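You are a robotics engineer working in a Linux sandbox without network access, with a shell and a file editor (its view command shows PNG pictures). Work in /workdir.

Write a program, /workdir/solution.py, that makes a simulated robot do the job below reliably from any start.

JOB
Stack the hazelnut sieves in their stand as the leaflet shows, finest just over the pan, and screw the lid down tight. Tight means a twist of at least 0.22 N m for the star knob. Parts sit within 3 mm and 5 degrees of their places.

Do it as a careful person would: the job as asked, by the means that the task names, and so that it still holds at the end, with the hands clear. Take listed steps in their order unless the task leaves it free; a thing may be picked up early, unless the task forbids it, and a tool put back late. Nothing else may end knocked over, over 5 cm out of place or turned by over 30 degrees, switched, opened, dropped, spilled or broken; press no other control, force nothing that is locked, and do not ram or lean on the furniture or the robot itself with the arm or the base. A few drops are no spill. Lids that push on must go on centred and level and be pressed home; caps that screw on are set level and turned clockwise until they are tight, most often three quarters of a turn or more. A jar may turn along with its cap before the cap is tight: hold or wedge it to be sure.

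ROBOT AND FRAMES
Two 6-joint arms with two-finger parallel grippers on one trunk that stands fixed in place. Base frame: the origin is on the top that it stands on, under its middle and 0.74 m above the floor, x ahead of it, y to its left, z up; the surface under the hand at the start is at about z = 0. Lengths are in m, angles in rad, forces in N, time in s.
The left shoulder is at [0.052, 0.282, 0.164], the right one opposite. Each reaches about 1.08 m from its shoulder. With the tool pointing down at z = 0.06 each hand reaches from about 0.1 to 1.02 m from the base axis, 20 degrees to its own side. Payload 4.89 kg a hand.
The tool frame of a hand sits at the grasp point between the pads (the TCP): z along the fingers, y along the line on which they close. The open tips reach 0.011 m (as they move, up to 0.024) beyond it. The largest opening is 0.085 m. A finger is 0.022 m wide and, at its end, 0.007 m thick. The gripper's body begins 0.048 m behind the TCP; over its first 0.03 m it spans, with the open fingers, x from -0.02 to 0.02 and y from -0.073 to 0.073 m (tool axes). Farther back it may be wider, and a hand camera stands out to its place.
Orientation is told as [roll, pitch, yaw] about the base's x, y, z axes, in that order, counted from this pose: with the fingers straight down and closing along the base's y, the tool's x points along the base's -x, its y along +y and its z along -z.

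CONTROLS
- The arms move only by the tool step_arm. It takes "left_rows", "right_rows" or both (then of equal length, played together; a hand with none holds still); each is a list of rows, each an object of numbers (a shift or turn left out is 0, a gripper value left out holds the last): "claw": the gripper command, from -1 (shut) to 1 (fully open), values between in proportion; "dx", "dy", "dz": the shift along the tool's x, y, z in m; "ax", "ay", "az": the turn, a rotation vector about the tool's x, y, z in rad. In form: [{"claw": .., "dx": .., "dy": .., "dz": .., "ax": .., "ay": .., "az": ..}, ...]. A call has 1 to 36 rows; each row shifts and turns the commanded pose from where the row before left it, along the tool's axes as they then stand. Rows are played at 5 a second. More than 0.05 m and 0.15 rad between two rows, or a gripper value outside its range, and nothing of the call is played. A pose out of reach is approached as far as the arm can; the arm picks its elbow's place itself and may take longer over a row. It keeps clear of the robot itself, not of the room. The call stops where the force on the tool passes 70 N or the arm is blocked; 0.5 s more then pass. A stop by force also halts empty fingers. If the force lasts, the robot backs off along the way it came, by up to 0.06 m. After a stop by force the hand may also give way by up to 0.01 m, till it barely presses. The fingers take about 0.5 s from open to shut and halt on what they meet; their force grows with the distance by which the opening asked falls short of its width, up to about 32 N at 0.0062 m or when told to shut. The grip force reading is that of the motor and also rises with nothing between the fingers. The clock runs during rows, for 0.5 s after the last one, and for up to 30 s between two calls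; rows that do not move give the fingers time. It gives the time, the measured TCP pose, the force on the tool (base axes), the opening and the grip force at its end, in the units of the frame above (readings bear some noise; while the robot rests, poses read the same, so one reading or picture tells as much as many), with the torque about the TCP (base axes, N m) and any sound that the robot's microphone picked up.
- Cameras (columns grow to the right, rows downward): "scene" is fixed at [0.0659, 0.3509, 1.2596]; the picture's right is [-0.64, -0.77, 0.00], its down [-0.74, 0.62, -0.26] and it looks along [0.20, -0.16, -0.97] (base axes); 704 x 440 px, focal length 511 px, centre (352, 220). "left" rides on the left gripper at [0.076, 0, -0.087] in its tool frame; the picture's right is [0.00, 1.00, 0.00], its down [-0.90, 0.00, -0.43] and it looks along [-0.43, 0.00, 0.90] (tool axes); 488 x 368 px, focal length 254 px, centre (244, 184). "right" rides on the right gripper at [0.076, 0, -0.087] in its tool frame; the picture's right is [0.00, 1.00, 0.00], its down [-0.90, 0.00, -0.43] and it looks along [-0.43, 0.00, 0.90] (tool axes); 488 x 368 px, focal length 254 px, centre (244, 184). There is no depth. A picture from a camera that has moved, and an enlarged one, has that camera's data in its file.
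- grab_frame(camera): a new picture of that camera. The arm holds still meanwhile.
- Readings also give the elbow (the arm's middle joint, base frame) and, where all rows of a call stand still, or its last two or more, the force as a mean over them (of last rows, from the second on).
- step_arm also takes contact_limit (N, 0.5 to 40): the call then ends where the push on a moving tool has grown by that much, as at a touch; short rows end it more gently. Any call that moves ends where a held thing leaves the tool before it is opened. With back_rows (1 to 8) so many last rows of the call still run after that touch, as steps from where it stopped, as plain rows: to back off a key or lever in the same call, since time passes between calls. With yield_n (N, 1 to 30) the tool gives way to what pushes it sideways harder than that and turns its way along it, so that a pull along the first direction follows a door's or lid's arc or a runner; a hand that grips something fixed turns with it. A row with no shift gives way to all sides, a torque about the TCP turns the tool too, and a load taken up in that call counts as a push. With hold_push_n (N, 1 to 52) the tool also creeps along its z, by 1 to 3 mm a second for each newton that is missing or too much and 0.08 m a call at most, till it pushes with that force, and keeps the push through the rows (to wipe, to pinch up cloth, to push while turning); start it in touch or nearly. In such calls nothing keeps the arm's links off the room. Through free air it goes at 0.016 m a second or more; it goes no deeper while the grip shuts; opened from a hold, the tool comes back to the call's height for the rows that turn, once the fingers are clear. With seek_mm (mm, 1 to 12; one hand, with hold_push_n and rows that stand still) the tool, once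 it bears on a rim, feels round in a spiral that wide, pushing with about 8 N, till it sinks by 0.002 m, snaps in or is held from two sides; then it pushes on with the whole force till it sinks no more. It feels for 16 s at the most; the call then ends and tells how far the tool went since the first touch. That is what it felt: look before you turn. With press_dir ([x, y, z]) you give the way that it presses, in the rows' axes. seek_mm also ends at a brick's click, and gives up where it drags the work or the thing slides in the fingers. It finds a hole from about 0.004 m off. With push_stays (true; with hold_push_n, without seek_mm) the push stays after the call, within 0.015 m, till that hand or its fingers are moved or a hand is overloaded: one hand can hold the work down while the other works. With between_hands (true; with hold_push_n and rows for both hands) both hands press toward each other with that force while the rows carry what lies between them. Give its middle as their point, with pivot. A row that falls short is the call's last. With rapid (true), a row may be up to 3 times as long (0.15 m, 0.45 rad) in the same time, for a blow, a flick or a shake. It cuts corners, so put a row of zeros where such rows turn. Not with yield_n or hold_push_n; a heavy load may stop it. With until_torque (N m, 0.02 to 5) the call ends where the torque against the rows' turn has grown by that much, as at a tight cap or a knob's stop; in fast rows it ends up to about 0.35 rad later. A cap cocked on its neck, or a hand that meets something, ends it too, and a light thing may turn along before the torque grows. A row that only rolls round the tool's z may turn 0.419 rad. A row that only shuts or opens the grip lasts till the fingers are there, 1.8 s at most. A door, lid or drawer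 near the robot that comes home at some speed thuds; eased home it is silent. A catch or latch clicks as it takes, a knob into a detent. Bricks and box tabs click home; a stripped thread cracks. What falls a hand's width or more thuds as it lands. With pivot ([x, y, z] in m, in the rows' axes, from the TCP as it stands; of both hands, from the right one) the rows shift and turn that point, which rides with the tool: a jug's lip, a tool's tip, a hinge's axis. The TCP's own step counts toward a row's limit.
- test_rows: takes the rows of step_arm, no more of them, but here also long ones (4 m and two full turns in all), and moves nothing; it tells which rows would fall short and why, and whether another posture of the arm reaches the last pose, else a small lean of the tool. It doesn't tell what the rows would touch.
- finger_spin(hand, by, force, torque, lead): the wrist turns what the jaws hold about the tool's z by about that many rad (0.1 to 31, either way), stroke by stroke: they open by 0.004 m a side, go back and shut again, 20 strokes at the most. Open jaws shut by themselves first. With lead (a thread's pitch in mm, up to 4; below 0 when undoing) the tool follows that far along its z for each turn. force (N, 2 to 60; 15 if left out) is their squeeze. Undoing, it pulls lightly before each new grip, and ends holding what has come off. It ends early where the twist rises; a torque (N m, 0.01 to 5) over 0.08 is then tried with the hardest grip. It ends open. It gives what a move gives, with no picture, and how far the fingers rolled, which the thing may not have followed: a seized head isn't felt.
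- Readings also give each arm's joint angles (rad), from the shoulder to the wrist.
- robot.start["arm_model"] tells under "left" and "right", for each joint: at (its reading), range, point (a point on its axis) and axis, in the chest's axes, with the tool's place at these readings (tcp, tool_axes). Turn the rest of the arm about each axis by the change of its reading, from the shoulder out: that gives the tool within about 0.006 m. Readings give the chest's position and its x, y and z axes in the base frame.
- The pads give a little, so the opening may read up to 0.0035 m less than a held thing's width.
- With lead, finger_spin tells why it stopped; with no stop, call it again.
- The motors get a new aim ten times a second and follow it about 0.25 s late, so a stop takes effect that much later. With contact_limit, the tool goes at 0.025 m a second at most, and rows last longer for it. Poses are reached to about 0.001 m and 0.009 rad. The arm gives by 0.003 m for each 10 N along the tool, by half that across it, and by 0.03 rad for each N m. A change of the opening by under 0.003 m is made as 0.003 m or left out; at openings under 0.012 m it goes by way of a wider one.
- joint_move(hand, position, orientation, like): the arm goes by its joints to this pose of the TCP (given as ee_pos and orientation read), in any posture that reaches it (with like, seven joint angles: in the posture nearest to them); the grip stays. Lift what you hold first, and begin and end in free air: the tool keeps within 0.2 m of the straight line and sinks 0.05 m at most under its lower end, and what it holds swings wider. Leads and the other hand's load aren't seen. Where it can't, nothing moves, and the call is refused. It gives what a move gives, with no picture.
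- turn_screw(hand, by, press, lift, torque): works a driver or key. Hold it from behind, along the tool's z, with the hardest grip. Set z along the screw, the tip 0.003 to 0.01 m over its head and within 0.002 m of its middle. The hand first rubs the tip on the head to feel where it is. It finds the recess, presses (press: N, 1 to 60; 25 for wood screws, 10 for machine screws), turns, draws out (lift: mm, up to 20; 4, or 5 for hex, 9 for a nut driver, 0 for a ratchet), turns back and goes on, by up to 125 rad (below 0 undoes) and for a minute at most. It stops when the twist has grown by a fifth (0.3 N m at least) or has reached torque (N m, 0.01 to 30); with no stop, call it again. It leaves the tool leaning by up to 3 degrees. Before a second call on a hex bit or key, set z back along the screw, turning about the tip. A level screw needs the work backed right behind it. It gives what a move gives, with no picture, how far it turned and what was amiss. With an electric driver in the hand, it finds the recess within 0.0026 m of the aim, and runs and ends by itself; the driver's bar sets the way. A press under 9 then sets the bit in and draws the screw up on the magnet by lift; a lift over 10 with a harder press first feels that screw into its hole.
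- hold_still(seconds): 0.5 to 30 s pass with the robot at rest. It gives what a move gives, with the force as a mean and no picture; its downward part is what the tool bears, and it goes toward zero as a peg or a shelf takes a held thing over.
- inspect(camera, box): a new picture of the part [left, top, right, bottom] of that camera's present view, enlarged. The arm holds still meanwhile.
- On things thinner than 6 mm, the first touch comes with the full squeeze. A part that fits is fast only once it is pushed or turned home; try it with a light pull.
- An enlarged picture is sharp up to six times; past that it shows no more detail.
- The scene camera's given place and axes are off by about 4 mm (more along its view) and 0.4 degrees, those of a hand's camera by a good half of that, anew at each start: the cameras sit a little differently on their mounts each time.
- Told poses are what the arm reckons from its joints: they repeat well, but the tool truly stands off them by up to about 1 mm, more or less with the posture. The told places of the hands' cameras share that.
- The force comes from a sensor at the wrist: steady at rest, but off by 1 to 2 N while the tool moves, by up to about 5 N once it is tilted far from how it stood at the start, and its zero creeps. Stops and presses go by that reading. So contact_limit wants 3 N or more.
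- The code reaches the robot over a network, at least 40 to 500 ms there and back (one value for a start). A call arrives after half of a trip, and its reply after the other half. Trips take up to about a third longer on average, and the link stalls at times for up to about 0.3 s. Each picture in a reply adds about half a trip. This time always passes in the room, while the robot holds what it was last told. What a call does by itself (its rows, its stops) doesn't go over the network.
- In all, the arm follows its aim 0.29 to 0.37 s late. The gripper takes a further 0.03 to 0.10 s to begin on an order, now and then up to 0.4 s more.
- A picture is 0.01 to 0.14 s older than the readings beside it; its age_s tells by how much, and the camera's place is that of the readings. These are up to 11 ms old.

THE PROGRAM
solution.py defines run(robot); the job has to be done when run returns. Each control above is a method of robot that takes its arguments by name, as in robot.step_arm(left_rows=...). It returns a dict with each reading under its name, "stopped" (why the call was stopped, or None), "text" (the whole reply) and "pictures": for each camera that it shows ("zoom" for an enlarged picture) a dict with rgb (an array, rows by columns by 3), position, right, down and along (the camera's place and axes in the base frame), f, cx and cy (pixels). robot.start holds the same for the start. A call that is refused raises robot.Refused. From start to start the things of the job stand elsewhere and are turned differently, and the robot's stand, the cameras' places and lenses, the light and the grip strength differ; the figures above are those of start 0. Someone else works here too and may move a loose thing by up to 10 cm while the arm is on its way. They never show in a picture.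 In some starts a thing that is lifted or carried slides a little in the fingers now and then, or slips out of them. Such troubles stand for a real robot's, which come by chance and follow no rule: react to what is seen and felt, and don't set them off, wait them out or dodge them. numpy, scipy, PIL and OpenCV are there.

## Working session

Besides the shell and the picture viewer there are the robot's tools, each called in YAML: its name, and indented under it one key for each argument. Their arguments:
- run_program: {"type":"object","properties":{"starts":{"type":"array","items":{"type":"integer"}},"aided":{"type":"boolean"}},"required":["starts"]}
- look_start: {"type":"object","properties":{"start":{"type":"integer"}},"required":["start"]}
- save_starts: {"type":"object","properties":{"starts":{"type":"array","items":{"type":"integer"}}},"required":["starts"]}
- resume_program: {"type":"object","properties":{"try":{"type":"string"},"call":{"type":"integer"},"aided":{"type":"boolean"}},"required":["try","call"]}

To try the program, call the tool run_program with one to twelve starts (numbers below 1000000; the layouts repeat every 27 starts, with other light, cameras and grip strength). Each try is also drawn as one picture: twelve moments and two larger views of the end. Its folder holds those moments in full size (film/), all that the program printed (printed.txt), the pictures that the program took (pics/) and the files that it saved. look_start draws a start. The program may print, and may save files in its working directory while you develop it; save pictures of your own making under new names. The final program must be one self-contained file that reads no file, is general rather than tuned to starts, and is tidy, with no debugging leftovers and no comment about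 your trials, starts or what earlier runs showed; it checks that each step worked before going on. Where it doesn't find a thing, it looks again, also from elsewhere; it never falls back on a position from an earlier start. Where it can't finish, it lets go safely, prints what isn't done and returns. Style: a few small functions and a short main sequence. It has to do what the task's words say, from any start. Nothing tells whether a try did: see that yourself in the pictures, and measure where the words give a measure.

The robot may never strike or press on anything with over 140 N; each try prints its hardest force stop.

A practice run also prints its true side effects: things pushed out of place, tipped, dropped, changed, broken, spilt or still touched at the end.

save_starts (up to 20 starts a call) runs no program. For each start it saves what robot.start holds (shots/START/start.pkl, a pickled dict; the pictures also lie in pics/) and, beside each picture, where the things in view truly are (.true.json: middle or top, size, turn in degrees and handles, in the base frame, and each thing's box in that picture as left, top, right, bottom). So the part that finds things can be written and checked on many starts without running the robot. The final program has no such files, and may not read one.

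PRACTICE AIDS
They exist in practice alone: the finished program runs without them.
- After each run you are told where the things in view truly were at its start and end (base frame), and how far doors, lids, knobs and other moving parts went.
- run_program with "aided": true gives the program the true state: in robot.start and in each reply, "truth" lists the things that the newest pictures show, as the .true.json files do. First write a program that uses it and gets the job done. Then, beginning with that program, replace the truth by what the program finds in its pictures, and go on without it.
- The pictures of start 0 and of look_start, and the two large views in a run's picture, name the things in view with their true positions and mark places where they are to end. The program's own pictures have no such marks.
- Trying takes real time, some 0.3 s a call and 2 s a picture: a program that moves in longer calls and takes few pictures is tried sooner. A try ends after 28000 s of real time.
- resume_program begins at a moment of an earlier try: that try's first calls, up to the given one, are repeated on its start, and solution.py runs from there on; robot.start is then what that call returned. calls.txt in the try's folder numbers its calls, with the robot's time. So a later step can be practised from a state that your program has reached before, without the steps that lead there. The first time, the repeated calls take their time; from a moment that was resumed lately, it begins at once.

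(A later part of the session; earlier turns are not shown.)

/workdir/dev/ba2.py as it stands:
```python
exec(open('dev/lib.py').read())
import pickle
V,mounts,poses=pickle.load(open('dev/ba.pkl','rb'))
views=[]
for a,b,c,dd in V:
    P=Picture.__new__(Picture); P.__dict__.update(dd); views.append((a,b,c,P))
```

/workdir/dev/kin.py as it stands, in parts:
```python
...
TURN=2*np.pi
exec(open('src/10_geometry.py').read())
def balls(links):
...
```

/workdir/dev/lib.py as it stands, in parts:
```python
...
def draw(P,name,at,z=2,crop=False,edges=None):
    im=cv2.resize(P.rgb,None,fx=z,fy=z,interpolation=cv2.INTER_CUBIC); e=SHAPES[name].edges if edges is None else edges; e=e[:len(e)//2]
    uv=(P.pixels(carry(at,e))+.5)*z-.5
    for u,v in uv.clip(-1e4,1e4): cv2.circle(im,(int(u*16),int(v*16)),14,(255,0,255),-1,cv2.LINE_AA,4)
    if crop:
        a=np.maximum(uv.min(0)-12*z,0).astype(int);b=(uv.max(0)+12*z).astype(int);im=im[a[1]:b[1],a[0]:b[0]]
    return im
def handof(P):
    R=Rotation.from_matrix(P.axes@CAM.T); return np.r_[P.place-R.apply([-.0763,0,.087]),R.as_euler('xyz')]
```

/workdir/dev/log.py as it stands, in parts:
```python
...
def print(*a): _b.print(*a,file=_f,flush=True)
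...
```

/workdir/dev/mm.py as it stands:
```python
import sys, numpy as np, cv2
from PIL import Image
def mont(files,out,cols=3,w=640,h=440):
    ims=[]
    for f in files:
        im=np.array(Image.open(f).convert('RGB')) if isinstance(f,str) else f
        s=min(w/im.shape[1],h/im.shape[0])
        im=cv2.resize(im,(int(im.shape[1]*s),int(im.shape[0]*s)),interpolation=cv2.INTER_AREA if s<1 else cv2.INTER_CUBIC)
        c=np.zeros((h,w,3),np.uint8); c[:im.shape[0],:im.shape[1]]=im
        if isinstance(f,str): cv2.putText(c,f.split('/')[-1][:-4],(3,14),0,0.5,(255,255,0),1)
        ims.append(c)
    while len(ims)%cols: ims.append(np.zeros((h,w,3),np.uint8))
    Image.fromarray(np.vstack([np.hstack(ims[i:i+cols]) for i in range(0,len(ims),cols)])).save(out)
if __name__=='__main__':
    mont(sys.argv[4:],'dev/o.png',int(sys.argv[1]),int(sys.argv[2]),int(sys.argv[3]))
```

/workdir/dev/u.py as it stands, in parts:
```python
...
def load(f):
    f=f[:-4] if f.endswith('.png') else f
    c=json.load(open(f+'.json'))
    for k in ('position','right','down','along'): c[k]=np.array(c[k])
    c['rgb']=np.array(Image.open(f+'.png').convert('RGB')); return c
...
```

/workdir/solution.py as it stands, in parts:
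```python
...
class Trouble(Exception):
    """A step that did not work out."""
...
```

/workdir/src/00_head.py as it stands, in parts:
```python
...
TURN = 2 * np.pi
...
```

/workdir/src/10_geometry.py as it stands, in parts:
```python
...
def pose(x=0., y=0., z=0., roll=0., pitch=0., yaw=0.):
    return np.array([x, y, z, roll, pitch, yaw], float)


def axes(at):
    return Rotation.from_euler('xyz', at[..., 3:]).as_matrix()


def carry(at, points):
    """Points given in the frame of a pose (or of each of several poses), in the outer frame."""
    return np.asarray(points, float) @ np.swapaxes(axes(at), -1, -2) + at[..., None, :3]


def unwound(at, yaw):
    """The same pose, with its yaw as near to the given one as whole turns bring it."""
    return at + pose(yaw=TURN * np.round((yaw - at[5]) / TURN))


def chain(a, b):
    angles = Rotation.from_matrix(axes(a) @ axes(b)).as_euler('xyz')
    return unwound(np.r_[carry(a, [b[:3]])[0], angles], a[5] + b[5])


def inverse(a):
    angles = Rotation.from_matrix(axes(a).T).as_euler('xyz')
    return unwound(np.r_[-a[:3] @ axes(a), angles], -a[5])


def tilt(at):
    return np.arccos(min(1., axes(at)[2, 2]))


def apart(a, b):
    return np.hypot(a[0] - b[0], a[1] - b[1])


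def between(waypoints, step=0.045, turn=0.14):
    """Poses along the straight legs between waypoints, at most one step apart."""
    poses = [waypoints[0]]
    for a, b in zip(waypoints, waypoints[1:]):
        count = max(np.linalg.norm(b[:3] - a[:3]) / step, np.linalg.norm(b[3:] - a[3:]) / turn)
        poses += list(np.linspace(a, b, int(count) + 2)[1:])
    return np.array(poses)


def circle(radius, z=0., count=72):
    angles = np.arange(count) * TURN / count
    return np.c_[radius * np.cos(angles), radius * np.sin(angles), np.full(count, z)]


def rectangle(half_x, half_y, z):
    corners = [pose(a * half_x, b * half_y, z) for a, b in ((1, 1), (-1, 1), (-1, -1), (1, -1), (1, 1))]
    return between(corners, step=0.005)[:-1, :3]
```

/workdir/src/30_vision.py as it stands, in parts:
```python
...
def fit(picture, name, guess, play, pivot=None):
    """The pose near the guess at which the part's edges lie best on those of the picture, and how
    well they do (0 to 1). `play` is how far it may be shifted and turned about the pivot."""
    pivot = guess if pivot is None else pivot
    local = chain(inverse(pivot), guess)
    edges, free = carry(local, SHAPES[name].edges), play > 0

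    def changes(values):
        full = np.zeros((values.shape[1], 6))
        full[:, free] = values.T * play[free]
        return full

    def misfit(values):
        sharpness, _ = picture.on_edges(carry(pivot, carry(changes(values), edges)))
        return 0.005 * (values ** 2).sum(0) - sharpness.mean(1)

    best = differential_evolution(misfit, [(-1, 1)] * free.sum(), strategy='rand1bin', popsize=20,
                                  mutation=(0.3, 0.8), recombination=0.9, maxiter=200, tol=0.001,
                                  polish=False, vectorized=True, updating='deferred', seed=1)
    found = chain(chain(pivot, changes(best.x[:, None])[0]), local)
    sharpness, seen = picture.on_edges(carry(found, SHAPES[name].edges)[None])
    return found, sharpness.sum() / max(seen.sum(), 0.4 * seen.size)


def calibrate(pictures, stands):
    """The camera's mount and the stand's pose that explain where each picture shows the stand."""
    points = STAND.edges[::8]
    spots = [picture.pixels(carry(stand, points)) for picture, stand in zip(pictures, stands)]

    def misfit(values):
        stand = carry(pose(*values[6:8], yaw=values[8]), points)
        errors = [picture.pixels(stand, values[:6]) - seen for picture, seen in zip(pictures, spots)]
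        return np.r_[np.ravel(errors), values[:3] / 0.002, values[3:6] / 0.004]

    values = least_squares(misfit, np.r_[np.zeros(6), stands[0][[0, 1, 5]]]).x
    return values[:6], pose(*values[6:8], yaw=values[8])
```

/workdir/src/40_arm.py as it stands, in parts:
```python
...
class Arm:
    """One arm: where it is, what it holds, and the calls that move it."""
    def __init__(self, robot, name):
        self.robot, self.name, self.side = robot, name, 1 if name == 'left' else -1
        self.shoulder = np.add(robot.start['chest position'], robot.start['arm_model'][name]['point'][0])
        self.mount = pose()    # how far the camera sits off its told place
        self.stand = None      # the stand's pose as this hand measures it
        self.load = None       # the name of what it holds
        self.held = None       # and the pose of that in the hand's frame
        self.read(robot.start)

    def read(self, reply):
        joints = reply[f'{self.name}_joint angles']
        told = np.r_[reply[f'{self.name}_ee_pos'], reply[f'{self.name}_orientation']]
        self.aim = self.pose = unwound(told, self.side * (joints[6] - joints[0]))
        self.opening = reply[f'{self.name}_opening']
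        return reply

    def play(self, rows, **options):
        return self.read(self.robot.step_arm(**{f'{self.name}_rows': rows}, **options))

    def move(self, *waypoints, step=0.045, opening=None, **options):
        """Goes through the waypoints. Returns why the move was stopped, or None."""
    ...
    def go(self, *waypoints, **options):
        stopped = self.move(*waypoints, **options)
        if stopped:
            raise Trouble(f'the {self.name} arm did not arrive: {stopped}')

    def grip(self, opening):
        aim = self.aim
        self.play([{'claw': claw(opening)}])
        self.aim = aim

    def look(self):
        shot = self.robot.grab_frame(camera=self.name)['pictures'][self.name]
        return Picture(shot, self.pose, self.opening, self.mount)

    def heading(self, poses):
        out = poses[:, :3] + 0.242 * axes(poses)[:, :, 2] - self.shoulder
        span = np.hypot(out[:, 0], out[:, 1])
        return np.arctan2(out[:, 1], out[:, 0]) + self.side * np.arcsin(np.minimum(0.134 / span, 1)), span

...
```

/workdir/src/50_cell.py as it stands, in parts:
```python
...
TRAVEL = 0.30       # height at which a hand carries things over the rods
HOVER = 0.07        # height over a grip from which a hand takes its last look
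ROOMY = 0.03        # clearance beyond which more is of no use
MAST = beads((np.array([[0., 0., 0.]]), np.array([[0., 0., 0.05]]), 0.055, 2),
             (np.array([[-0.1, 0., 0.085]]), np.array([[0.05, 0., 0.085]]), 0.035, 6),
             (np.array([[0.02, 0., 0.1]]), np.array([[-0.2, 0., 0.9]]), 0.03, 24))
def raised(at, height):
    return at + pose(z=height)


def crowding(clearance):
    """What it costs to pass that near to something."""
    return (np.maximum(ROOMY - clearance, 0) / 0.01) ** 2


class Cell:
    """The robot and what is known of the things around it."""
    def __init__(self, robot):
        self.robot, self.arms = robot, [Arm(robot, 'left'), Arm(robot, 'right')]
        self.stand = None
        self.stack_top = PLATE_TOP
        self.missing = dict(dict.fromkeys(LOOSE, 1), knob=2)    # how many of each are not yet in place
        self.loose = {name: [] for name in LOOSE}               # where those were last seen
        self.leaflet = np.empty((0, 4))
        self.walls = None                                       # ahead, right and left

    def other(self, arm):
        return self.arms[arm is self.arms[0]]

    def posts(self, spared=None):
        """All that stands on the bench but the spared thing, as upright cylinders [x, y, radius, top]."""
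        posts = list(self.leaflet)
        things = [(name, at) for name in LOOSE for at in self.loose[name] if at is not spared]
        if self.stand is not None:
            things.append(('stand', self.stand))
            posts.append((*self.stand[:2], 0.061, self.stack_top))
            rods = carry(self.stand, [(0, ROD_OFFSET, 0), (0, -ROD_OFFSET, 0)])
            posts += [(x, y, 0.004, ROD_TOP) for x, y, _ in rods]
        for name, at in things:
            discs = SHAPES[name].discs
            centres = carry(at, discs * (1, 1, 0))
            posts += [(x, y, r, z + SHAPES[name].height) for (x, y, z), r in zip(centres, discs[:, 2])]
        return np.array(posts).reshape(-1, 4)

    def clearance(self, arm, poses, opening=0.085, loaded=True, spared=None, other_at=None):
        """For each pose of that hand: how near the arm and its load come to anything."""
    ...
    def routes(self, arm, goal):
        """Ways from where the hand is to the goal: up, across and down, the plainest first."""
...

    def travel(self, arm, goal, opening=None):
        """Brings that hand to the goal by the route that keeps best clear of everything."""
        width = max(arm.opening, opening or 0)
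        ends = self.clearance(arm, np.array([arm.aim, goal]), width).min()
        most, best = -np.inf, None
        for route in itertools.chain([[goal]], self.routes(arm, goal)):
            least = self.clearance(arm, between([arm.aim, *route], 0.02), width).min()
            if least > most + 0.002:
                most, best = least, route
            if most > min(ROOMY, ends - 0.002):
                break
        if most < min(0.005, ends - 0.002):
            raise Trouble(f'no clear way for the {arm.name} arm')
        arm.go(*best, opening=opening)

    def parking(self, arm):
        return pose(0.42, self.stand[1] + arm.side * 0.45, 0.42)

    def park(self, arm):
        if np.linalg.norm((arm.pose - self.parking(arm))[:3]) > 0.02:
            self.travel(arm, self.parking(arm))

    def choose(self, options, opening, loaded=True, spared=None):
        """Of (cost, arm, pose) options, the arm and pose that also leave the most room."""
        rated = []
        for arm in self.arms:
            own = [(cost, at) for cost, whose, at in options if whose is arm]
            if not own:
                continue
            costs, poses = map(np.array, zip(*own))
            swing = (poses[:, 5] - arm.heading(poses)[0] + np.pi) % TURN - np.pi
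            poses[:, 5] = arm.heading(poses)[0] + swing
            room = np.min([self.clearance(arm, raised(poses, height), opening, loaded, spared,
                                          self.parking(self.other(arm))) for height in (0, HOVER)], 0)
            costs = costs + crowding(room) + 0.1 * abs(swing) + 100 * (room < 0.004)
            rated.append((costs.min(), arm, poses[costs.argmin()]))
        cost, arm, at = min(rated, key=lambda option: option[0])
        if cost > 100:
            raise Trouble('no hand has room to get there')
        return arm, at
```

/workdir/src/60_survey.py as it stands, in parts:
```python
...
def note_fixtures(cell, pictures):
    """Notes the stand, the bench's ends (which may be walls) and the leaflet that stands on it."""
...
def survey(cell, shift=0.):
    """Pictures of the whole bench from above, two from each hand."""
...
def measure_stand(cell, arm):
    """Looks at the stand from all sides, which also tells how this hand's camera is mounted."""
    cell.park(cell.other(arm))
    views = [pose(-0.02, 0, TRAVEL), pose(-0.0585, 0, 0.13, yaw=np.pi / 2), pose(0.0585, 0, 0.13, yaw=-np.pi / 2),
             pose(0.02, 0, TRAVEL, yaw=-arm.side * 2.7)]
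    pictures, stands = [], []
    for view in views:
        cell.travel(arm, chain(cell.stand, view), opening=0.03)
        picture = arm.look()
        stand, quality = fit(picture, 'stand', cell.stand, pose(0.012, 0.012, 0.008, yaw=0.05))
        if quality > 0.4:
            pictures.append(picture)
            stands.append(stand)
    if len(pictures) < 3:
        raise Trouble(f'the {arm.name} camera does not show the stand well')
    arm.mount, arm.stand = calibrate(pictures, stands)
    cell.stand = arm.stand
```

View /workdir/dev/o.png

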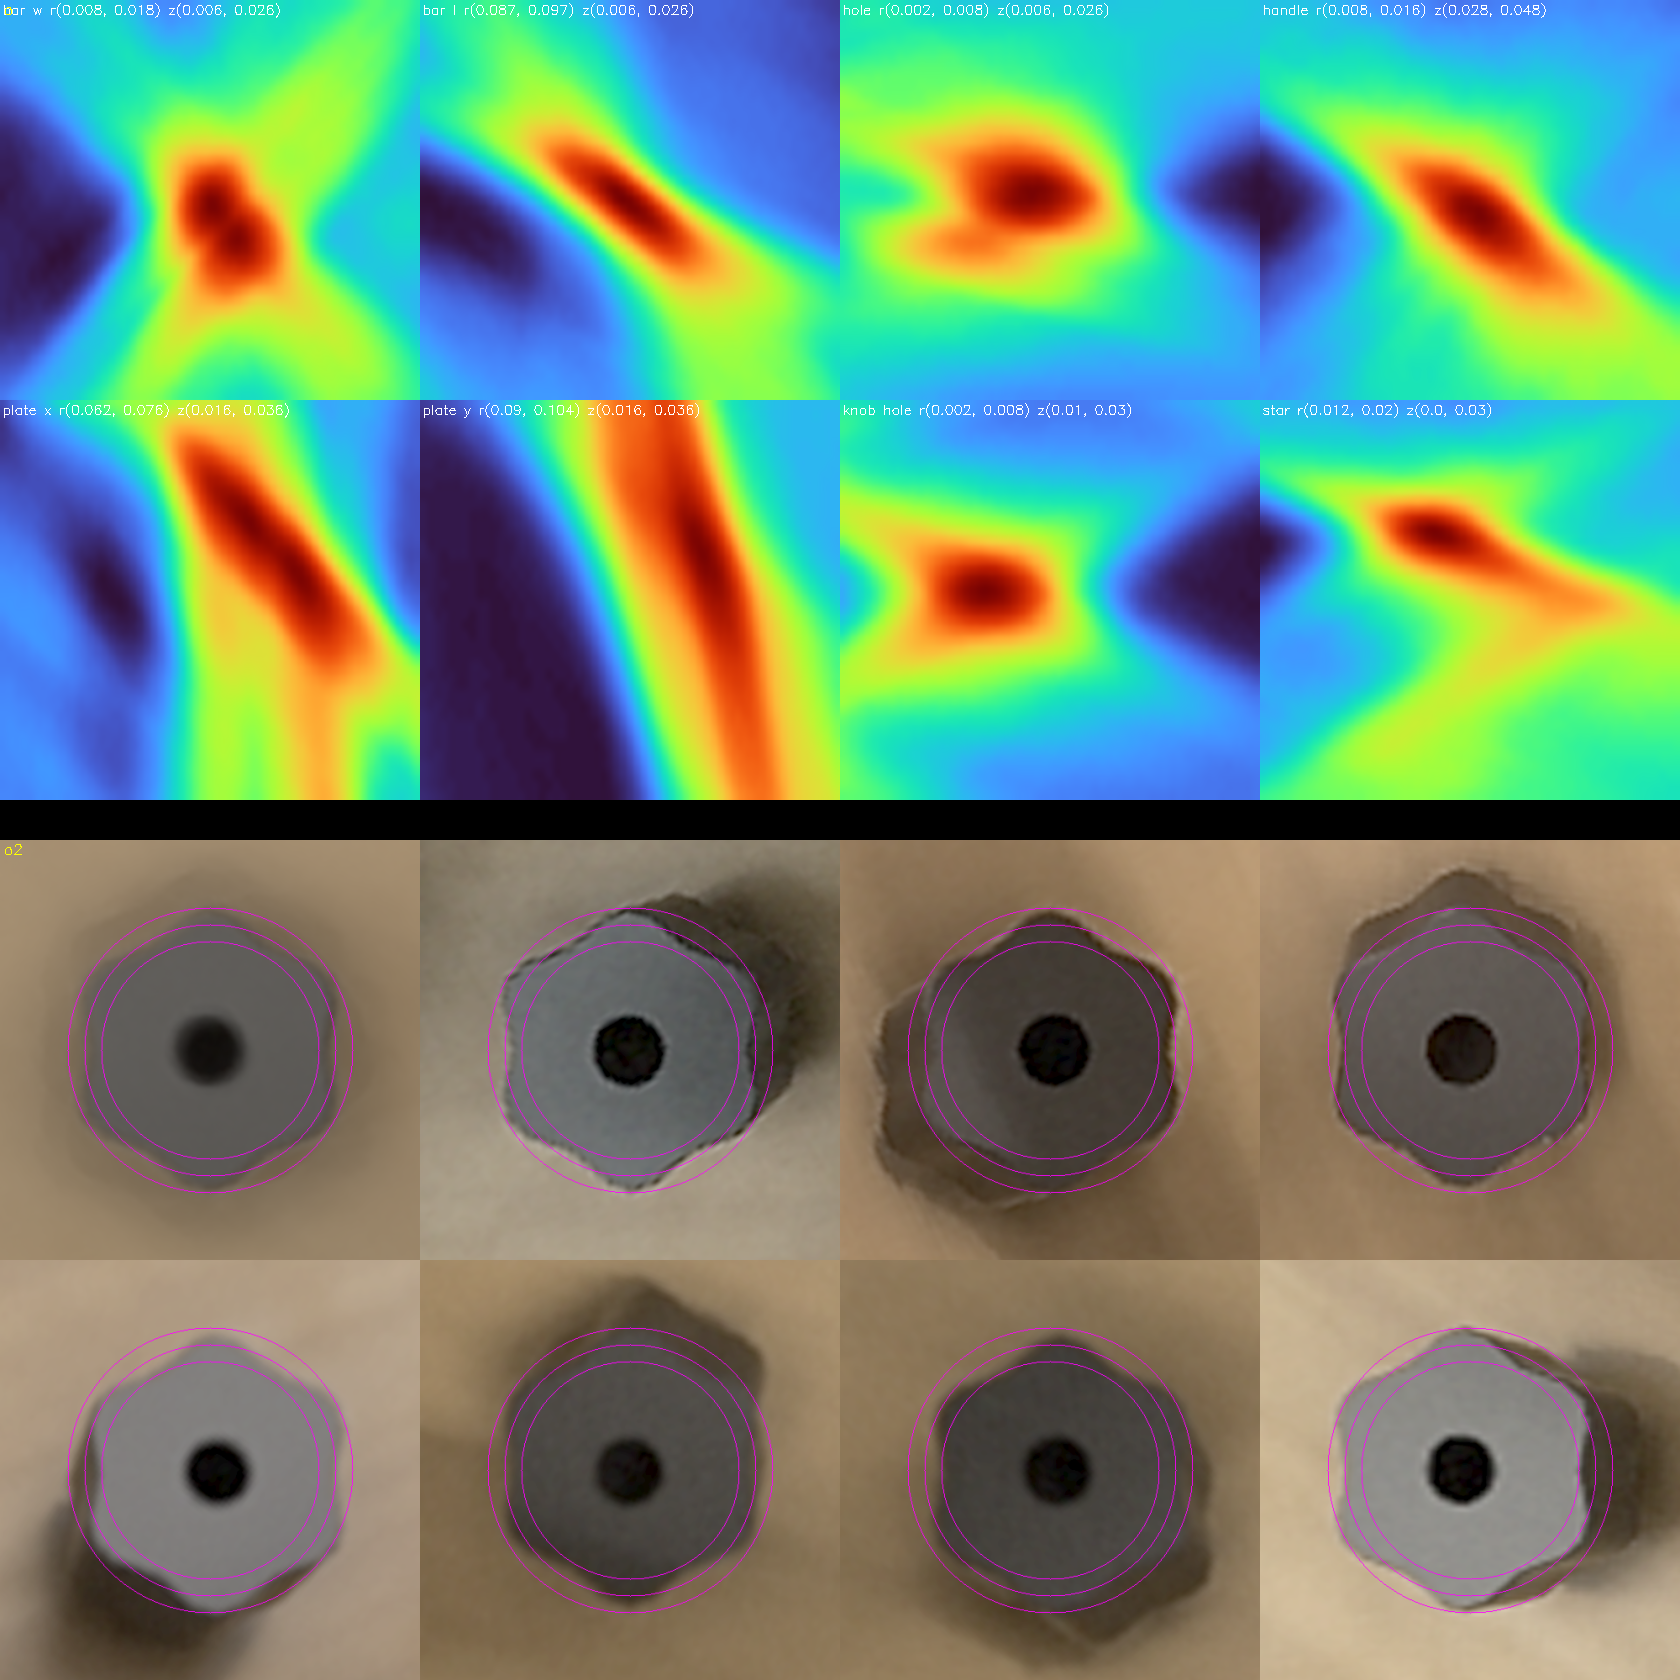

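```bash
cd /workdir && cat > src/20_parts.py <<'EOF'
# ---------------------------------------------------------------- the parts

RINGS = ('pan', 'red', 'yellow', 'green', 'blue')    # the leaflet's order, from the bottom up
LOOSE = RINGS[1:] + ('lid', 'pan', 'knob')           # from the easiest to tell to the hardest
PLATE_TOP, NESTING, ROD_OFFSET, ROD_TOP = 0.030, 0.032, 0.078, 0.224
LID_SEAT = PLATE_TOP + len(RINGS) * NESTING
KNOB_SEAT = LID_SEAT + 0.016
THREAD_START, THREAD_PITCH = KNOB_SEAT + 0.0075, 0.00125
TIGHT = 0.35                                         # N m; the job asks for at least 0.22


class Shape:
    """A kind of part: its bulk as discs (x, y, radius), its sharp edges as loops, the tube (radii
    and heights) that may hide them, and where (radius, height) the pads take it."""

    def __init__(self, discs, height, loops, tube, symmetry, grip=(0., 0.), width=0., opening=0.):
        self.discs, self.height, self.tube, self.symmetry = np.array(discs), height, tube, symmetry
        self.grip, self.width, self.opening = grip, width, opening
        self.points = np.concatenate(loops)
        self.runs = np.concatenate([np.roll(loop, -1, 0) - np.roll(loop, 1, 0) for loop in loops])

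    def edges(self, eye):
        """The points on its edges that show to an eye, followed by points just ahead of those."""
        ways = (eye - self.points) / np.linalg.norm(eye - self.points, axis=1, keepdims=True)
        x, y, z = (self.points + np.arange(0.002, 0.13, 0.001)[:, None, None] * ways).T
        inner, outer, bottom, top = self.tube
        shown = ~((np.hypot(x, y) > inner) & (np.hypot(x, y) < outer) & (z > bottom) & (z < top)).any(1)
        return np.r_[self.points[shown], (self.points + 0.05 * self.runs)[shown]]


def star(z):
    lobes = 0.0154 + 0.0012 * np.cos(np.arange(48) * 6 * TURN / 48)
    return circle(1., count=48) * lobes[:, None] + (0, 0, z)


RING = Shape([(0, 0, 0.06)], 0.04,
             [circle(0.06, 0.0395), circle(0.0575, 0.0403), circle(0.06, 0.008, 48),
              circle(0.057, 0.01, 36), circle(0.054, 0.0095, 36), circle(0.054, 0.0035, 48)],
             tube=(0.058, 0.0598, 0.008, 0.039), symmetry=0, grip=(0.0585, 0.023), width=0.004, opening=0.03)
LID = Shape([(0, 0, 0.06), (0, 0.075, 0.02), (0, -0.075, 0.02)], 0.038,
            [circle(0.0598, 0.0105), rectangle(0.013, 0.0918, 0.016), circle(0.012, 0.0375, 16)]
            + [circle(0.0047, 0.016, 16) + (0, y, 0) for y in (ROD_OFFSET, -ROD_OFFSET)],
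            tube=(0., 0.0115, 0.016, 0.037), symmetry=2, grip=(0., 0.031), width=0.024, opening=0.05)
KNOB = Shape([(0, 0, 0.017)], 0.02, [star(0.02), star(0.008), circle(0.004, 0.02, 32)],
             tube=(0., 0.015, 0.008, 0.0195), symmetry=6, grip=(0., 0.015), width=0.03, opening=0.055)
STAND = Shape([(x, y, 0.036) for x in (-0.042, 0, 0.042) for y in (-0.07, -0.024, 0.024, 0.07)]
              + [(0, -0.105, 0.018), (0, 0.105, 0.018)], 0.038,
              [circle(0.0568, 0.038, 120), circle(0.064, 0.038, 120), rectangle(0.0705, 0.0993, 0.029)],
              tube=(0.0575, 0.0635, PLATE_TOP, 0.0375), symmetry=2)
SHAPES = dict(dict.fromkeys(RINGS, RING), lid=LID, knob=KNOB, stand=STAND)


EOF
python3 - <<'EOF'
s=open('/workdir/src/30_vision.py').read()
s=s.replace("""    edges, free = carry(local, SHAPES[name].edges), play > 0
""","""    shown = SHAPES[name].edges(carry(inverse(guess), [picture.place])[0])
    edges, free = carry(local, shown), play > 0
""").replace("carry(found, SHAPES[name].edges)[None]","carry(found, shown)[None]").replace("points = STAND.edges[::8]","points = STAND.points[::8]")
open('/workdir/src/30_vision.py','w').write(s)
s=open('/workdir/dev/lib.py').read()
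s=s.replace("e=SHAPES[name].edges if edges is None else edges","e=SHAPES[name].edges(carry(inverse(at),[P.place])[0]) if edges is None else edges")
open('/workdir/dev/lib.py','w').write(s)
EOF
cat > dev/t10.py <<'EOF'
exec(open('dev/ba2.py').read())
rng=np.random.default_rng(0)
# recalibrate
for ri in range(5):
    for arm in('left','right'):
        Ps=[P for a,b,c,P in views if a==ri and b==arm and c=='stand']
        for P in Ps: P.mount=pose()
        fs=[fit(P,'stand',poses[ri,'stand'],pose(.012,.012,.008,yaw=.05)) for P in Ps]
        m,st=calibrate(Ps,[f[0] for f in fs]); print(ri,arm,m,st[[0,1,5]],np.round([f[1] for f in fs],2))
        for a,b,c,P in views:
            if a==ri and b==arm: P.mount=m
res={}
for ri,arm,name,P in views:
    if name=='stand': continue
    sym=SHAPES[name].symmetry
    g=poses[ri,name]+pose(*rng.uniform(-.02,.02,2),yaw=rng.uniform(-1,1))
    t=time.time(); p,q=fit(P,name,g,pose(.03,.03,yaw=np.pi/sym*1.1 if sym else 0)); t=time.time()-t
    p2,q2=fit(P,name,g+pose(.06,.02),pose(.03,.03,yaw=np.pi/sym*1.1 if sym else 0))
    res.setdefault((name,handof(P)[2]>.12),[]).append((apart(p,poses[ri,name])*1e3,q,q2,t))
for k,v in res.items():
    v=np.array(v); print(k,'err',v[:,0].round(1),'\n   q',v[:,1].round(2),'wrong',v[:,2].max().round(2),'t',v[:,3].mean().round(2))
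EOF
python3 dev/t10.py
```

```text
0 left [ 0.0016 -0.001  -0.0003 -0.0012 -0.0061 -0.0009] [ 0.3806  0.0192 -0.0062] [0.79 0.77 0.75 0.79]
0 right [-0.0001 -0.001   0.001  -0.0025 -0.0027  0.003 ] [0.381  0.0196 0.0007] [0.8  0.8  0.77 0.82]
1 left [ 0.0015 -0.0004  0.0016  0.0009 -0.0027 -0.0016] [ 0.3803 -0.0306  0.0026] [0.77 0.77 0.74 0.78]
1 right [ 0.0001 -0.0043  0.001   0.0006 -0.002   0.0015] [ 0.3806 -0.0303  0.0042] [0.8  0.8  0.77 0.82]
2 left [-0.001   0.0021  0.0057 -0.0003 -0.0048 -0.0016] [0.3299 0.0191 0.0027] [0.81 0.8  0.78 0.83]
2 right [ 0.0025 -0.0006  0.0011 -0.0037 -0.0049  0.0036] [0.3303 0.0193 0.0063] [0.74 0.75 0.73 0.77]
3 left [-0.0001 -0.0004 -0.0006 -0.0058 -0.007   0.0046] [ 0.38   -0.0292  0.006 ] [0.76 0.76 0.73 0.77]
3 right [ 0.0007  0.0006  0.0001 -0.0009  0.0006  0.0011] [ 0.3797 -0.0292  0.0051] [0.73 0.74 0.72 0.76]
4 left [ 0.      0.0014  0.0007 -0.0035 -0.0057  0.0021] [ 0.3795  0.0708 -0.0002] [0.81 0.81 0.78 0.82]
4 right [ 0.0003 -0.0014 -0.0021 -0.002  -0.0041  0.0024] [0.3796 0.07   0.0037] [0.79 0.79 0.76 0.8 ]
('lid', np.False_) err [0.1 0.5 0.1 0.3 0.5 0.5 0.7 0.4 0.5 0.1 1.1 0.7 0.2 0.6 0.5] 
   q [0.69 0.69 0.67 0.7  0.7  0.68 0.72 0.73 0.7  0.65 0.66 0.66 0.72 0.72 0.71] wrong 0.34 t 0.14
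('lid', np.True_) err [0.7 0.7 0.8 0.5 0.6] 
   q [0.68 0.66 0.71 0.66 0.71] wrong 0.32 t 0.12
('yellow', np.False_) err [0.5 0.7 1.  0.5 0.8 0.7 0.7 0.2 0.5 0.2 0.4 0.7 0.4 0.8 1.1] 
   q [0.62 0.66 0.65 0.58 0.64 0.61 0.63 0.68 0.67 0.59 0.61 0.61 0.66 0.7  0.67] wrong 0.33 t 0.06
('yellow', np.True_) err [0.6 0.7 0.4 0.8 0.6] 
   q [0.72 0.69 0.75 0.67 0.74] wrong 0.39 t 0.06
('pan', np.False_) err [0.7 0.7 0.1 0.2 0.6 0.8 0.4 0.7 0.6 0.2 1.  1.1 0.5 0.7 1.2] 
   q [0.6  0.65 0.63 0.58 0.67 0.65 0.54 0.61 0.56 0.51 0.58 0.55 0.59 0.64 0.63] wrong 0.3 t 0.06
('pan', np.True_) err [0.8 0.2 1.  0.6 0.6] 
   q [0.68 0.68 0.64 0.6  0.67] wrong 0.32 t 0.06
('red', np.False_) err [0.9 0.6 0.3 0.3 1.  1.4 0.3 0.9 0.7 0.1 1.4 1.1 0.4 0.6] 
   q [0.65 0.66 0.66 0.65 0.67 0.65 0.6  0.59 0.6  0.57 0.58 0.6  0.68 0.66] wrong 0.37 t 0.05
('red', np.True_) err [0.6 0.6 0.4 0.6 0.5] 
   q [0.71 0.71 0.63 0.62 0.71] wrong 0.37 t 0.05
('knob', np.True_) err [0.4 0.3 0.2 0.2 0.7] 
   q [0.75 0.77 0.68 0.7  0.74] wrong 0.54 t 0.05
('knob', np.False_) err [0.8 0.8 0.1 0.9 1.2 0.3 1.  1.2 0.1 1.4 1.1 0.5 0.7 1.1] 
   q [0.76 0.75 0.73 0.76 0.73 0.67 0.7  0.67 0.69 0.7  0.68 0.72 0.77 0.74] wrong 0.58 t 0.06
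```

```bash
cd /workdir && python3 - <<'EOF'
s=open('src/50_cell.py').read()
s=s.replace('''    return (np.maximum(ROOMY - clearance, 0) / 0.01) ** 2
''','''    return (np.maximum(ROOMY - clearance, 0) / 0.01) ** 2 + 100 * (clearance < NARROW)
''')
s=s.replace('''ROOMY = 0.03        # clearance beyond which more is of no use
''','''ROOMY = 0.03        # clearance beyond which more is of no use
NARROW = 0.004      # clearance that is too little
''')
s=s.replace('''        self.walls = None                                       # ahead, right and left
''','''        self.walls = None                                       # ahead, right and left
        self.choice, self.shunned = pose(), []                  # hand poses: the last, and those that failed
''')
s=s.replace('''        things = [(name, at) for name in LOOSE for at in self.loose[name] if at is not spared]
        if self.stand is not None:
            things.append(('stand', self.stand))
            posts.append((*self.stand[:2], 0.061, self.stack_top))
            rods = carry(self.stand, [(0, ROD_OFFSET, 0), (0, -ROD_OFFSET, 0)])
            posts += [(x, y, 0.004, ROD_TOP) for x, y, _ in rods]
''','''        things = [(name, at) for name in LOOSE for at in self.loose[name] if at is not spared]
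        if self.stand is not None:
            rods = carry(self.stand, [(0, ROD_OFFSET, 0), (0, -ROD_OFFSET, 0)])
            posts += [(x, y, 0.004, ROD_TOP) for x, y, _ in rods]
            if self.stand is not spared:
                things.append(('stand', self.stand))
                posts.append((*self.stand[:2], 0.061, self.stack_top))
''')
a=s.index('    def travel(self'); b=s.index('    def parking(')
s=s[:a]+'''    def travel(self, arm, goal, opening=None):
        """Brings that hand to the goal by the route that keeps best clear of everything."""
        rated = []
        for route in itertools.chain([[goal]], self.routes(arm, goal)):
            room = self.clearance(arm, between([arm.aim, *route], 0.02), max(arm.opening, opening or 0))
            rated.append((crowding(room).sum() + 0.1 * len(room), route, room))
            if room.min() > ROOMY:
                break
        _, route, room = min(rated, key=lambda option: option[0])
        if room.min() < min(NARROW, room[0] - 0.002):
            raise Trouble(f'no clear way for the {arm.name} arm')
        arm.go(*route, opening=opening)

'''+s[b:]
a=s.index('    def choose(')
s=s[:a]+'''    def choose(self, arms, options, opening, spared):
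        """Of (cost, pose) options for a hand, the arm and pose that also leave the most room."""
        rated = []
        for arm in arms:
            costs, poses = map(np.array, zip(*options))
            swing = wrapped(poses[:, 5] - arm.heading(poses)[0])
            poses[:, 5] = arm.heading(poses)[0] + swing
            room = np.min([self.clearance(arm, raised(poses, height), opening, False, spared,
                                          self.parking(self.other(arm))) for height in (0, HOVER)], 0)
            costs = costs + crowding(room) + 0.2 * abs(swing) + 0.2 * distance(poses, arm.pose)
            costs += sum(4 * (distance(poses, failed) < 0.6) for failed in self.shunned)
            rated.append((costs.min(), arm, poses[costs.argmin()]))
        cost, arm, self.choice = min(rated, key=lambda option: option[0])
        if cost > 100:
            raise Trouble('no hand has room to get there')
        return arm, self.choice


'''
open('src/50_cell.py','w').write(s)
s=open('src/10_geometry.py').read()
s=s.replace('''def unwound(at, yaw):
    """The same pose, with its yaw as near to the given one as whole turns bring it."""
    return at + pose(yaw=TURN * np.round((yaw - at[5]) / TURN))
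''','''def wrapped(angle):
    return (angle + np.pi) % TURN - np.pi


def unwound(at, yaw):
    """The same pose, with its yaw as near to the given one as whole turns bring it."""
    return np.r_[at[:5], yaw + wrapped(at[5] - yaw)]
''')
s=s.replace('''def between(''','''def distance(poses, at):
    """How unlike poses are, with 0.1 m counted as much as a radian."""
    return np.linalg.norm((poses - at) * (10, 10, 10, 1, 1, 1), axis=-1)


def between(''')
open('src/10_geometry.py','w').write(s)
s=open('src/40_arm.py').read()
s=s.replace('''        self.held = None       # and the pose of that in the hand's frame
''','''        self.held = None       # the pose of that in the hand's frame
        self.origin = None     # and where it was taken from
''')
s=s.replace('''    def play(self, rows, **options):
        return self.read(self.robot.step_arm(**{f'{self.name}_rows': rows}, **options))
''','''    def call(self, control, **arguments):
        try:
            return self.read(control(**arguments))
        except self.robot.Refused as refusal:
            raise Trouble(f'the {self.name} arm refused: {refusal}') from refusal

    def play(self, rows, **options):
        return self.call(self.robot.step_arm, **{f'{self.name}_rows': rows}, **options)
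''')
s=s.replace('''    def look(self):''','''    def press(self, force, **options):
        """Pushes straight down with that force."""
        down = -axes(self.pose)[2] * (-1, 1, -1)
        self.play([{'dz': 0.}] * 8, hold_push_n=force, press_dir=down.tolist(), **options)

    def look(self):''')
open('src/40_arm.py','w').write(s)
s=open('src/60_survey.py').read()
s=s.replace("pose(0.0585, 0, 0.13, yaw=-np.pi / 2)","pose(-0.0585, 0, 0.13, yaw=-np.pi / 2)")
open('src/60_survey.py','w').write(s)
EOF
cat > src/70_handling.py <<'EOF'
# ---------------------------------------------------------------- taking and placing

BITE = 0.013    # how far beyond the TCP the shut pads bite
GAP = 0.035     # height over its seat at which a part is lined up
YAWS = np.arange(24) * TURN / 24
LEANS = (0, 0.2, -0.2, 0.4, -0.4, 0.6, -0.6)
NUDGES = ((0, 0), (0, 0), (0.0015, 0), (-0.0015, 0), (0, 0.0015), (0, -0.0015))


def examine(arm, name, guess, play, pivot=None):
    """The pose of the part as a new picture shows it; it has to be near the guess."""
    picture = arm.look()
    for wider in (1, 2):
        found, quality = fit(picture, name, guess, wider * play, pivot)
        if quality > 0.45:
            return found
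    raise Trouble(f'the {name} is not where it was')


def holding(arm):
    return arm.load is not None and arm.opening > SHAPES[arm.load].width / 3


def check_hold(arm):
    """Measures how the part sits in the fingers, since it may have slid, and returns its pose."""
    if not holding(arm):
        raise Trouble(f'the {arm.load} has slipped out')
    play = pose(0.005, 0.003, 0.008, 0.1, 0.2, 0.15 * bool(SHAPES[arm.load].symmetry))
    found = examine(arm, arm.load, chain(arm.pose, arm.held), play, chain(arm.pose, pose(z=-BITE)))
    arm.held = chain(inverse(arm.pose), found)
    return found


def grips(shape, at):
    """Ways to take a part, as (cost, pose of the hand): best upright and square to it."""
    radius, height = shape.grip
    for yaw, lean, side in itertools.product(YAWS, LEANS, {radius, -radius}):
        bite = chain(at + pose(yaw=yaw), pose(0, side, height + 0.005 * abs(np.sin(lean)), pitch=lean))
        yield 6 * abs(lean) + 3 * abs(np.sin(yaw * shape.symmetry / 2)), chain(bite, pose(z=BITE))


def hover(cell, shape, at):
    """Brings the hand that suits best over the part. Returns its arm and the pose to grip from."""
    arm, hand = cell.choose(cell.arms, list(grips(shape, at)), shape.opening, spared=at)
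    cell.park(cell.other(arm))
    cell.travel(arm, raised(hand, HOVER), opening=shape.opening)
    return arm, hand


def take(cell, name):
    """Picks up a part, looking again on the way in case it has been moved. Returns the arm."""
    if not cell.loose[name]:
        raise Trouble(f'the {name} is not in sight')
    shape, at = SHAPES[name], cell.loose[name][0]
    arm, hand = hover(cell, shape, at)
    at[:] = examine(arm, name, at, pose(0.03, 0.03, yaw=3.4 / shape.symmetry if shape.symmetry else 0))
    arm, hand = hover(cell, shape, at)
    arm.go(hand, step=0.005, contact_limit=5)
    if apart(at, examine(arm, name, at, pose(0.008, 0.008))) > 0.005:
        raise Trouble(f'the {name} has moved')
    arm.grip(0)
    if abs(arm.opening - shape.width) > 0.006:
        raise Trouble(f'the fingers missed the {name}')
    arm.load, arm.held, arm.origin = name, chain(inverse(hand), at), cell.loose[name].pop(0)
    arm.go(raised(hand, HOVER))
    check_hold(arm)
    return arm


def seated(at, seat):
    return apart(at, seat) < 0.004 and at[2] < seat[2] + 0.003 and tilt(at) < 0.04


def put(cell, arm, seat):
    """Lowers the held part by touch, and lets go only once it is down on the seat."""
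    def over(height, nudge=(0, 0)):
        return chain(seat + pose(*nudge, height), inverse(arm.held))

    shape = SHAPES[arm.load]
    yaws = YAWS[::12] if shape is LID else YAWS
    options = [(0., chain(seat + pose(yaw=yaw), inverse(arm.held))) for yaw in yaws]
    seat = chain(cell.choose([arm], options, shape.opening, spared=cell.stand)[1], arm.held)
    cell.travel(arm, over(ROD_TOP + 0.04 - seat[2]))
    if seat[2] + GAP < ROD_TOP:
        check_hold(arm)
    for nudge in NUDGES:
        arm.go(over(GAP, nudge))
        check_hold(arm)
        arm.go(over(GAP, nudge))
        arm.move(over(-0.006, nudge), step=0.003, contact_limit=4)
        if shape is KNOB:
            arm.press(5)
        if seated(check_hold(arm), seat):
            arm.grip(shape.opening)
            arm.load = None
            arm.go(raised(arm.aim, HOVER))
            return seat
    raise Trouble(f'the {arm.load} does not go down on its seat')


def recover(cell):
    """After a step has failed: the hands rise, and put back what they still hold."""
    cell.shunned.append(cell.choice)
    for arm in cell.arms:
        if not holding(arm):
            arm.load = None
            arm.grip(max(arm.opening, 0.02) + 0.01)
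        top = TRAVEL if apart(arm.pose, cell.stand) < 0.15 else 0.12
        if arm.pose[2] < top:
            arm.move(raised(arm.pose, top - arm.pose[2]))
        if arm.load:
            put(cell, arm, arm.origin)


def install(cell, name, place):
    """Brings a part to its place in the stand, and starts afresh if it is moved or lost."""
    for attempt in range(6):
        try:
            arm = take(cell, name)
            seat = put(cell, arm, chain(arm.stand, place))
            if seated(examine(arm, name, seat, pose(0.005, 0.005, 0.008, 0.08, 0.08)), seat):
                cell.missing[name] -= 1
                cell.stack_top = max(cell.stack_top, place[2] + SHAPES[name].height)
                return
            raise Trouble(f'the {name} has not stayed on its seat')
        except Trouble as trouble:
            print(f'Trying the {name} again: {trouble}.')
            recover(cell)
            note_parts(cell, survey(cell, 0.05 * (attempt % 3)))
    raise Trouble(f'the {name} is not in its place')


EOF
cat > src/80_main.py <<'EOF'
# ---------------------------------------------------------------- screwing down

def spin(arm, rod, turned, angle):
    """Turns the knob on that rod on by the angle at most. Returns how far, and whether it is tight."""
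    foot = max(THREAD_START - THREAD_PITCH * turned / TURN, KNOB_SEAT + 0.001)
    hand = chain(arm.stand, pose(0, rod, foot + KNOB.grip[1] + BITE))
    hand[5] = arm.heading(hand[None])[0][0]
    arm.go(raised(hand, 0.045), hand, opening=KNOB.opening)
    reply = arm.call(arm.robot.finger_spin, hand=arm.name, by=angle, force=15, torque=TIGHT,
                     lead=1000 * THREAD_PITCH)
    arm.grip(KNOB.opening)
    arm.go(raised(arm.aim, 0.045))
    return reply['fingers rolled'], 'twist' in (reply['stopped'] or '')


def screw_down(cell):
    """Runs the knobs down in turn, so that the lid stays level, till neither goes any further."""
    arm = min(cell.arms, key=lambda arm: apart(arm.pose, cell.stand))
    cell.travel(arm, raised(arm.stand, TRAVEL), opening=KNOB.opening)
    turned = dict.fromkeys((ROD_OFFSET, -ROD_OFFSET), 0.)
    for _ in range(16):
        done = True
        for rod in turned:
            rolled, tight = spin(arm, rod, turned[rod], float(np.clip(30 - turned[rod], 3, 15)))
            turned[rod] += rolled
            done = done and tight and rolled < 0.6
        if done:
            return
    raise Trouble('the knobs do not get tight')


# ---------------------------------------------------------------- the job

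def run(robot):
    cell = Cell(robot)
    try:
        pictures = survey(cell)
        note_fixtures(cell, pictures)
        note_parts(cell, pictures)
        for arm in cell.arms:
            measure_stand(cell, arm)
        for level, name in enumerate(RINGS + ('lid',)):
            install(cell, name, pose(z=PLATE_TOP + level * NESTING))
        for rod in (ROD_OFFSET, -ROD_OFFSET):
            install(cell, 'knob', pose(0, rod, THREAD_START))
        screw_down(cell)
        print('Done.')
    except Trouble as trouble:
        print(f'Not done: {trouble}.')
    for arm in cell.arms:
        cell.park(arm)
EOF
cat > dev/log.py <<'EOF'


import builtins as _b, traceback as _tb, sys as _s, pickle as _pk
np.set_printoptions(precision=4,suppress=True,linewidth=200)
_f=open('log.txt','w'); _T=[0.]; _N=[1]; _fits=[]
def _log(*a): _b.print('%6.1f'%_T[0],*a,file=_f,flush=True)
def print(*a): _log('PRINT',*a); _b.print(*a)
_call=Arm.call
def _c(self,control,**k):
    r=_call(self,control,**k); _T[0]=r['time']
    o={a:b for a,b in k.items() if not a.endswith('rows')}
    heard=[l for l in r['text'].split('\n') if 'heard' in l]
    if r['stopped'] or o or heard:
        _log('   ',self.name,{a:(np.round(b,2).tolist() if not isinstance(b,str) else b) for a,b in o.items()},'->',self.pose,'op %.4f'%self.opening,'F',np.round(r[self.name+'_contact_force'],1),(r['stopped'] or '')[:60],heard or '',r.get('fingers rolled',''))
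    return r
Arm.call=_c
_look=Arm.look
def _l(self):
    p=_look(self); _N[0]+=1; p.n=_N[0]; p.hand=self.pose.copy(); p.opening=self.opening; p.arm=self.name; return p
Arm.look=_l
_fit=fit
def fit(picture,name,guess,play,pivot=None):
    f,q=_fit(picture,name,guess,play,pivot)
    who=_s._getframe(2).f_code.co_name+('<'+_s._getframe(3).f_code.co_name)
    _fits.append(dict(n=picture.n,name=name,guess=guess.copy(),play=play,pivot=pivot,found=f.copy(),q=q,hand=picture.hand,opening=picture.opening,mount=picture.mount,who=who))
    _pk.dump(_fits,open('fits.pkl','wb'))
    if name!='stand': _log('  fit#%d'%picture.n,who,name,'q %.2f'%q,f,'d',np.round((f-guess)*1000,1),'op %.4f'%picture.opening)
    return f,q
_np=note_parts
def note_parts(cell,pictures):
    _np(cell,pictures); _log('parts',{n:[a[[0,1,5]].round(3).tolist() for a in v] for n,v in cell.loose.items() if v})
_ms=measure_stand
def measure_stand(cell,arm):
    _ms(cell,arm); _log('calib',arm.name,arm.mount,arm.stand[[0,1,5]])
_ch=Cell.choose
def _cho(self,*a,**k):
    arm,at=_ch(self,*a,**k); _log('choose',arm.name,at); return arm,at
Cell.choose=_cho
_run=run
def run(robot):
    try: _run(robot)
    except Exception: _log(_tb.format_exc()); _b.print('CRASH, see log')
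    _log('END')
EOF
cat > dev/b.sh <<'EOF'
cd /workdir; cat src/*.py dev/log.py > solution.py; python3 -m py_compile solution.py && echo built
EOF
sh dev/b.sh
cat > dev/t11.py <<'EOF'
import pickle,glob,json,time
exec(''.join(open(f).read() for f in sorted(glob.glob('src/*.py'))))
np.set_printoptions(precision=3,suppress=True,linewidth=170)
LAY=json.load(open('dev/layouts.json'))
class R: pass
for f in sorted(glob.glob('shots/*/start.pkl'),key=lambda f:int(f.split('/')[1])):
    s=int(f.split('/')[1])
    if s>26: continue
    r=R(); r.start=pickle.load(open(f,'rb')); cell=Cell(r)
    T=json.load(open(glob.glob(f'shots/{s}/pics/*scene.true.json')[0])) if 0 else None
    L=LAY[str(s)]
    ys=[t['centre'][1] for t in L if t['name']=='leaflet']
    cell.stand=pose(.38,STY[s]) if 'STY' in dir() else None
    print(s,[t['name'] for t in L]); break
EOF
python3 dev/t11.py; ls shots | head -40 | tr '\n' ' '; grep -h "stand" runs/018_start*/printed.txt runs/018_start*/log.txt 2>/dev/null | head -3
```

```text
built
0 ['sieve pan', 'red sieve', 'yellow sieve', 'green sieve', 'blue sieve', 'sieve lid', 'star knob', 'star knob', 'leaflet']
0 1 10 11 12 13 14 15 16 17 18 19 2 20 21 22 23 24 25 26 3 4 5 6 7 8 9 
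```

run_program:
  starts: [55]

```text
start 55: the program ran to its end; ended at 741 s after 516 calls; force stops 0; side effects: none; picture: runs/022_start55/film.png
truly, at the start (base frame, m): sieve pan middle [0.386, -0.251, 0.02], turned 176.0 degrees; red sieve middle [0.587, -0.186, 0.02], turned -32.0 degrees; yellow sieve middle [0.476, 0.435, 0.02], turned 87.0 degrees; green sieve middle [0.124, -0.149, 0.02], turned -24.0 degrees; blue sieve middle [0.275, 0.253, 0.02], turned 127.0 degrees; sieve lid middle [0.468, 0.205, 0.019], turned -86.0 degrees; star knob middle [0.35, -0.477, 0.01], turned 150.0 degrees; star knob middle [0.219, -0.006, 0.01], turned 22.0 degrees; leaflet middle [0.7, 0.217, 0.133], turned -93.0 degrees
truly, at the end (base frame, m): sieve pan middle [0.38, -0.03, 0.05], turned -133.0 degrees; red sieve middle [0.38, -0.03, 0.082], turned 66.0 degrees; yellow sieve middle [0.38, -0.029, 0.114], turned 3.0 degrees; green sieve middle [0.38, -0.029, 0.146], turned -55.0 degrees; blue sieve middle [0.38, -0.03, 0.178], turned 100.0 degrees; sieve lid middle [0.38, -0.03, 0.209], turned -90.0 degrees; star knob middle [0.36, -0.463, 0.013], turned -140.0 degrees; star knob middle [0.38, 0.048, 0.223], turned -17.0 degrees
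Trying the red again: the right arm did not arrive: stopped in row 9 (right hand): the held thing left the tool; the commanded pose is now the measured one.
Trying the yellow again: the yellow has slipped out.
Trying the knob again: the knob has not stayed on its seat.
Trying the knob again: the knob does not go down on its seat.
Trying the knob again: the knob does not go down on its seat.
Trying the knob again: the knob does not go down on its seat.
Trying the knob again: the knob does not go down on its seat.
Not done: the knob has slipped out.
```

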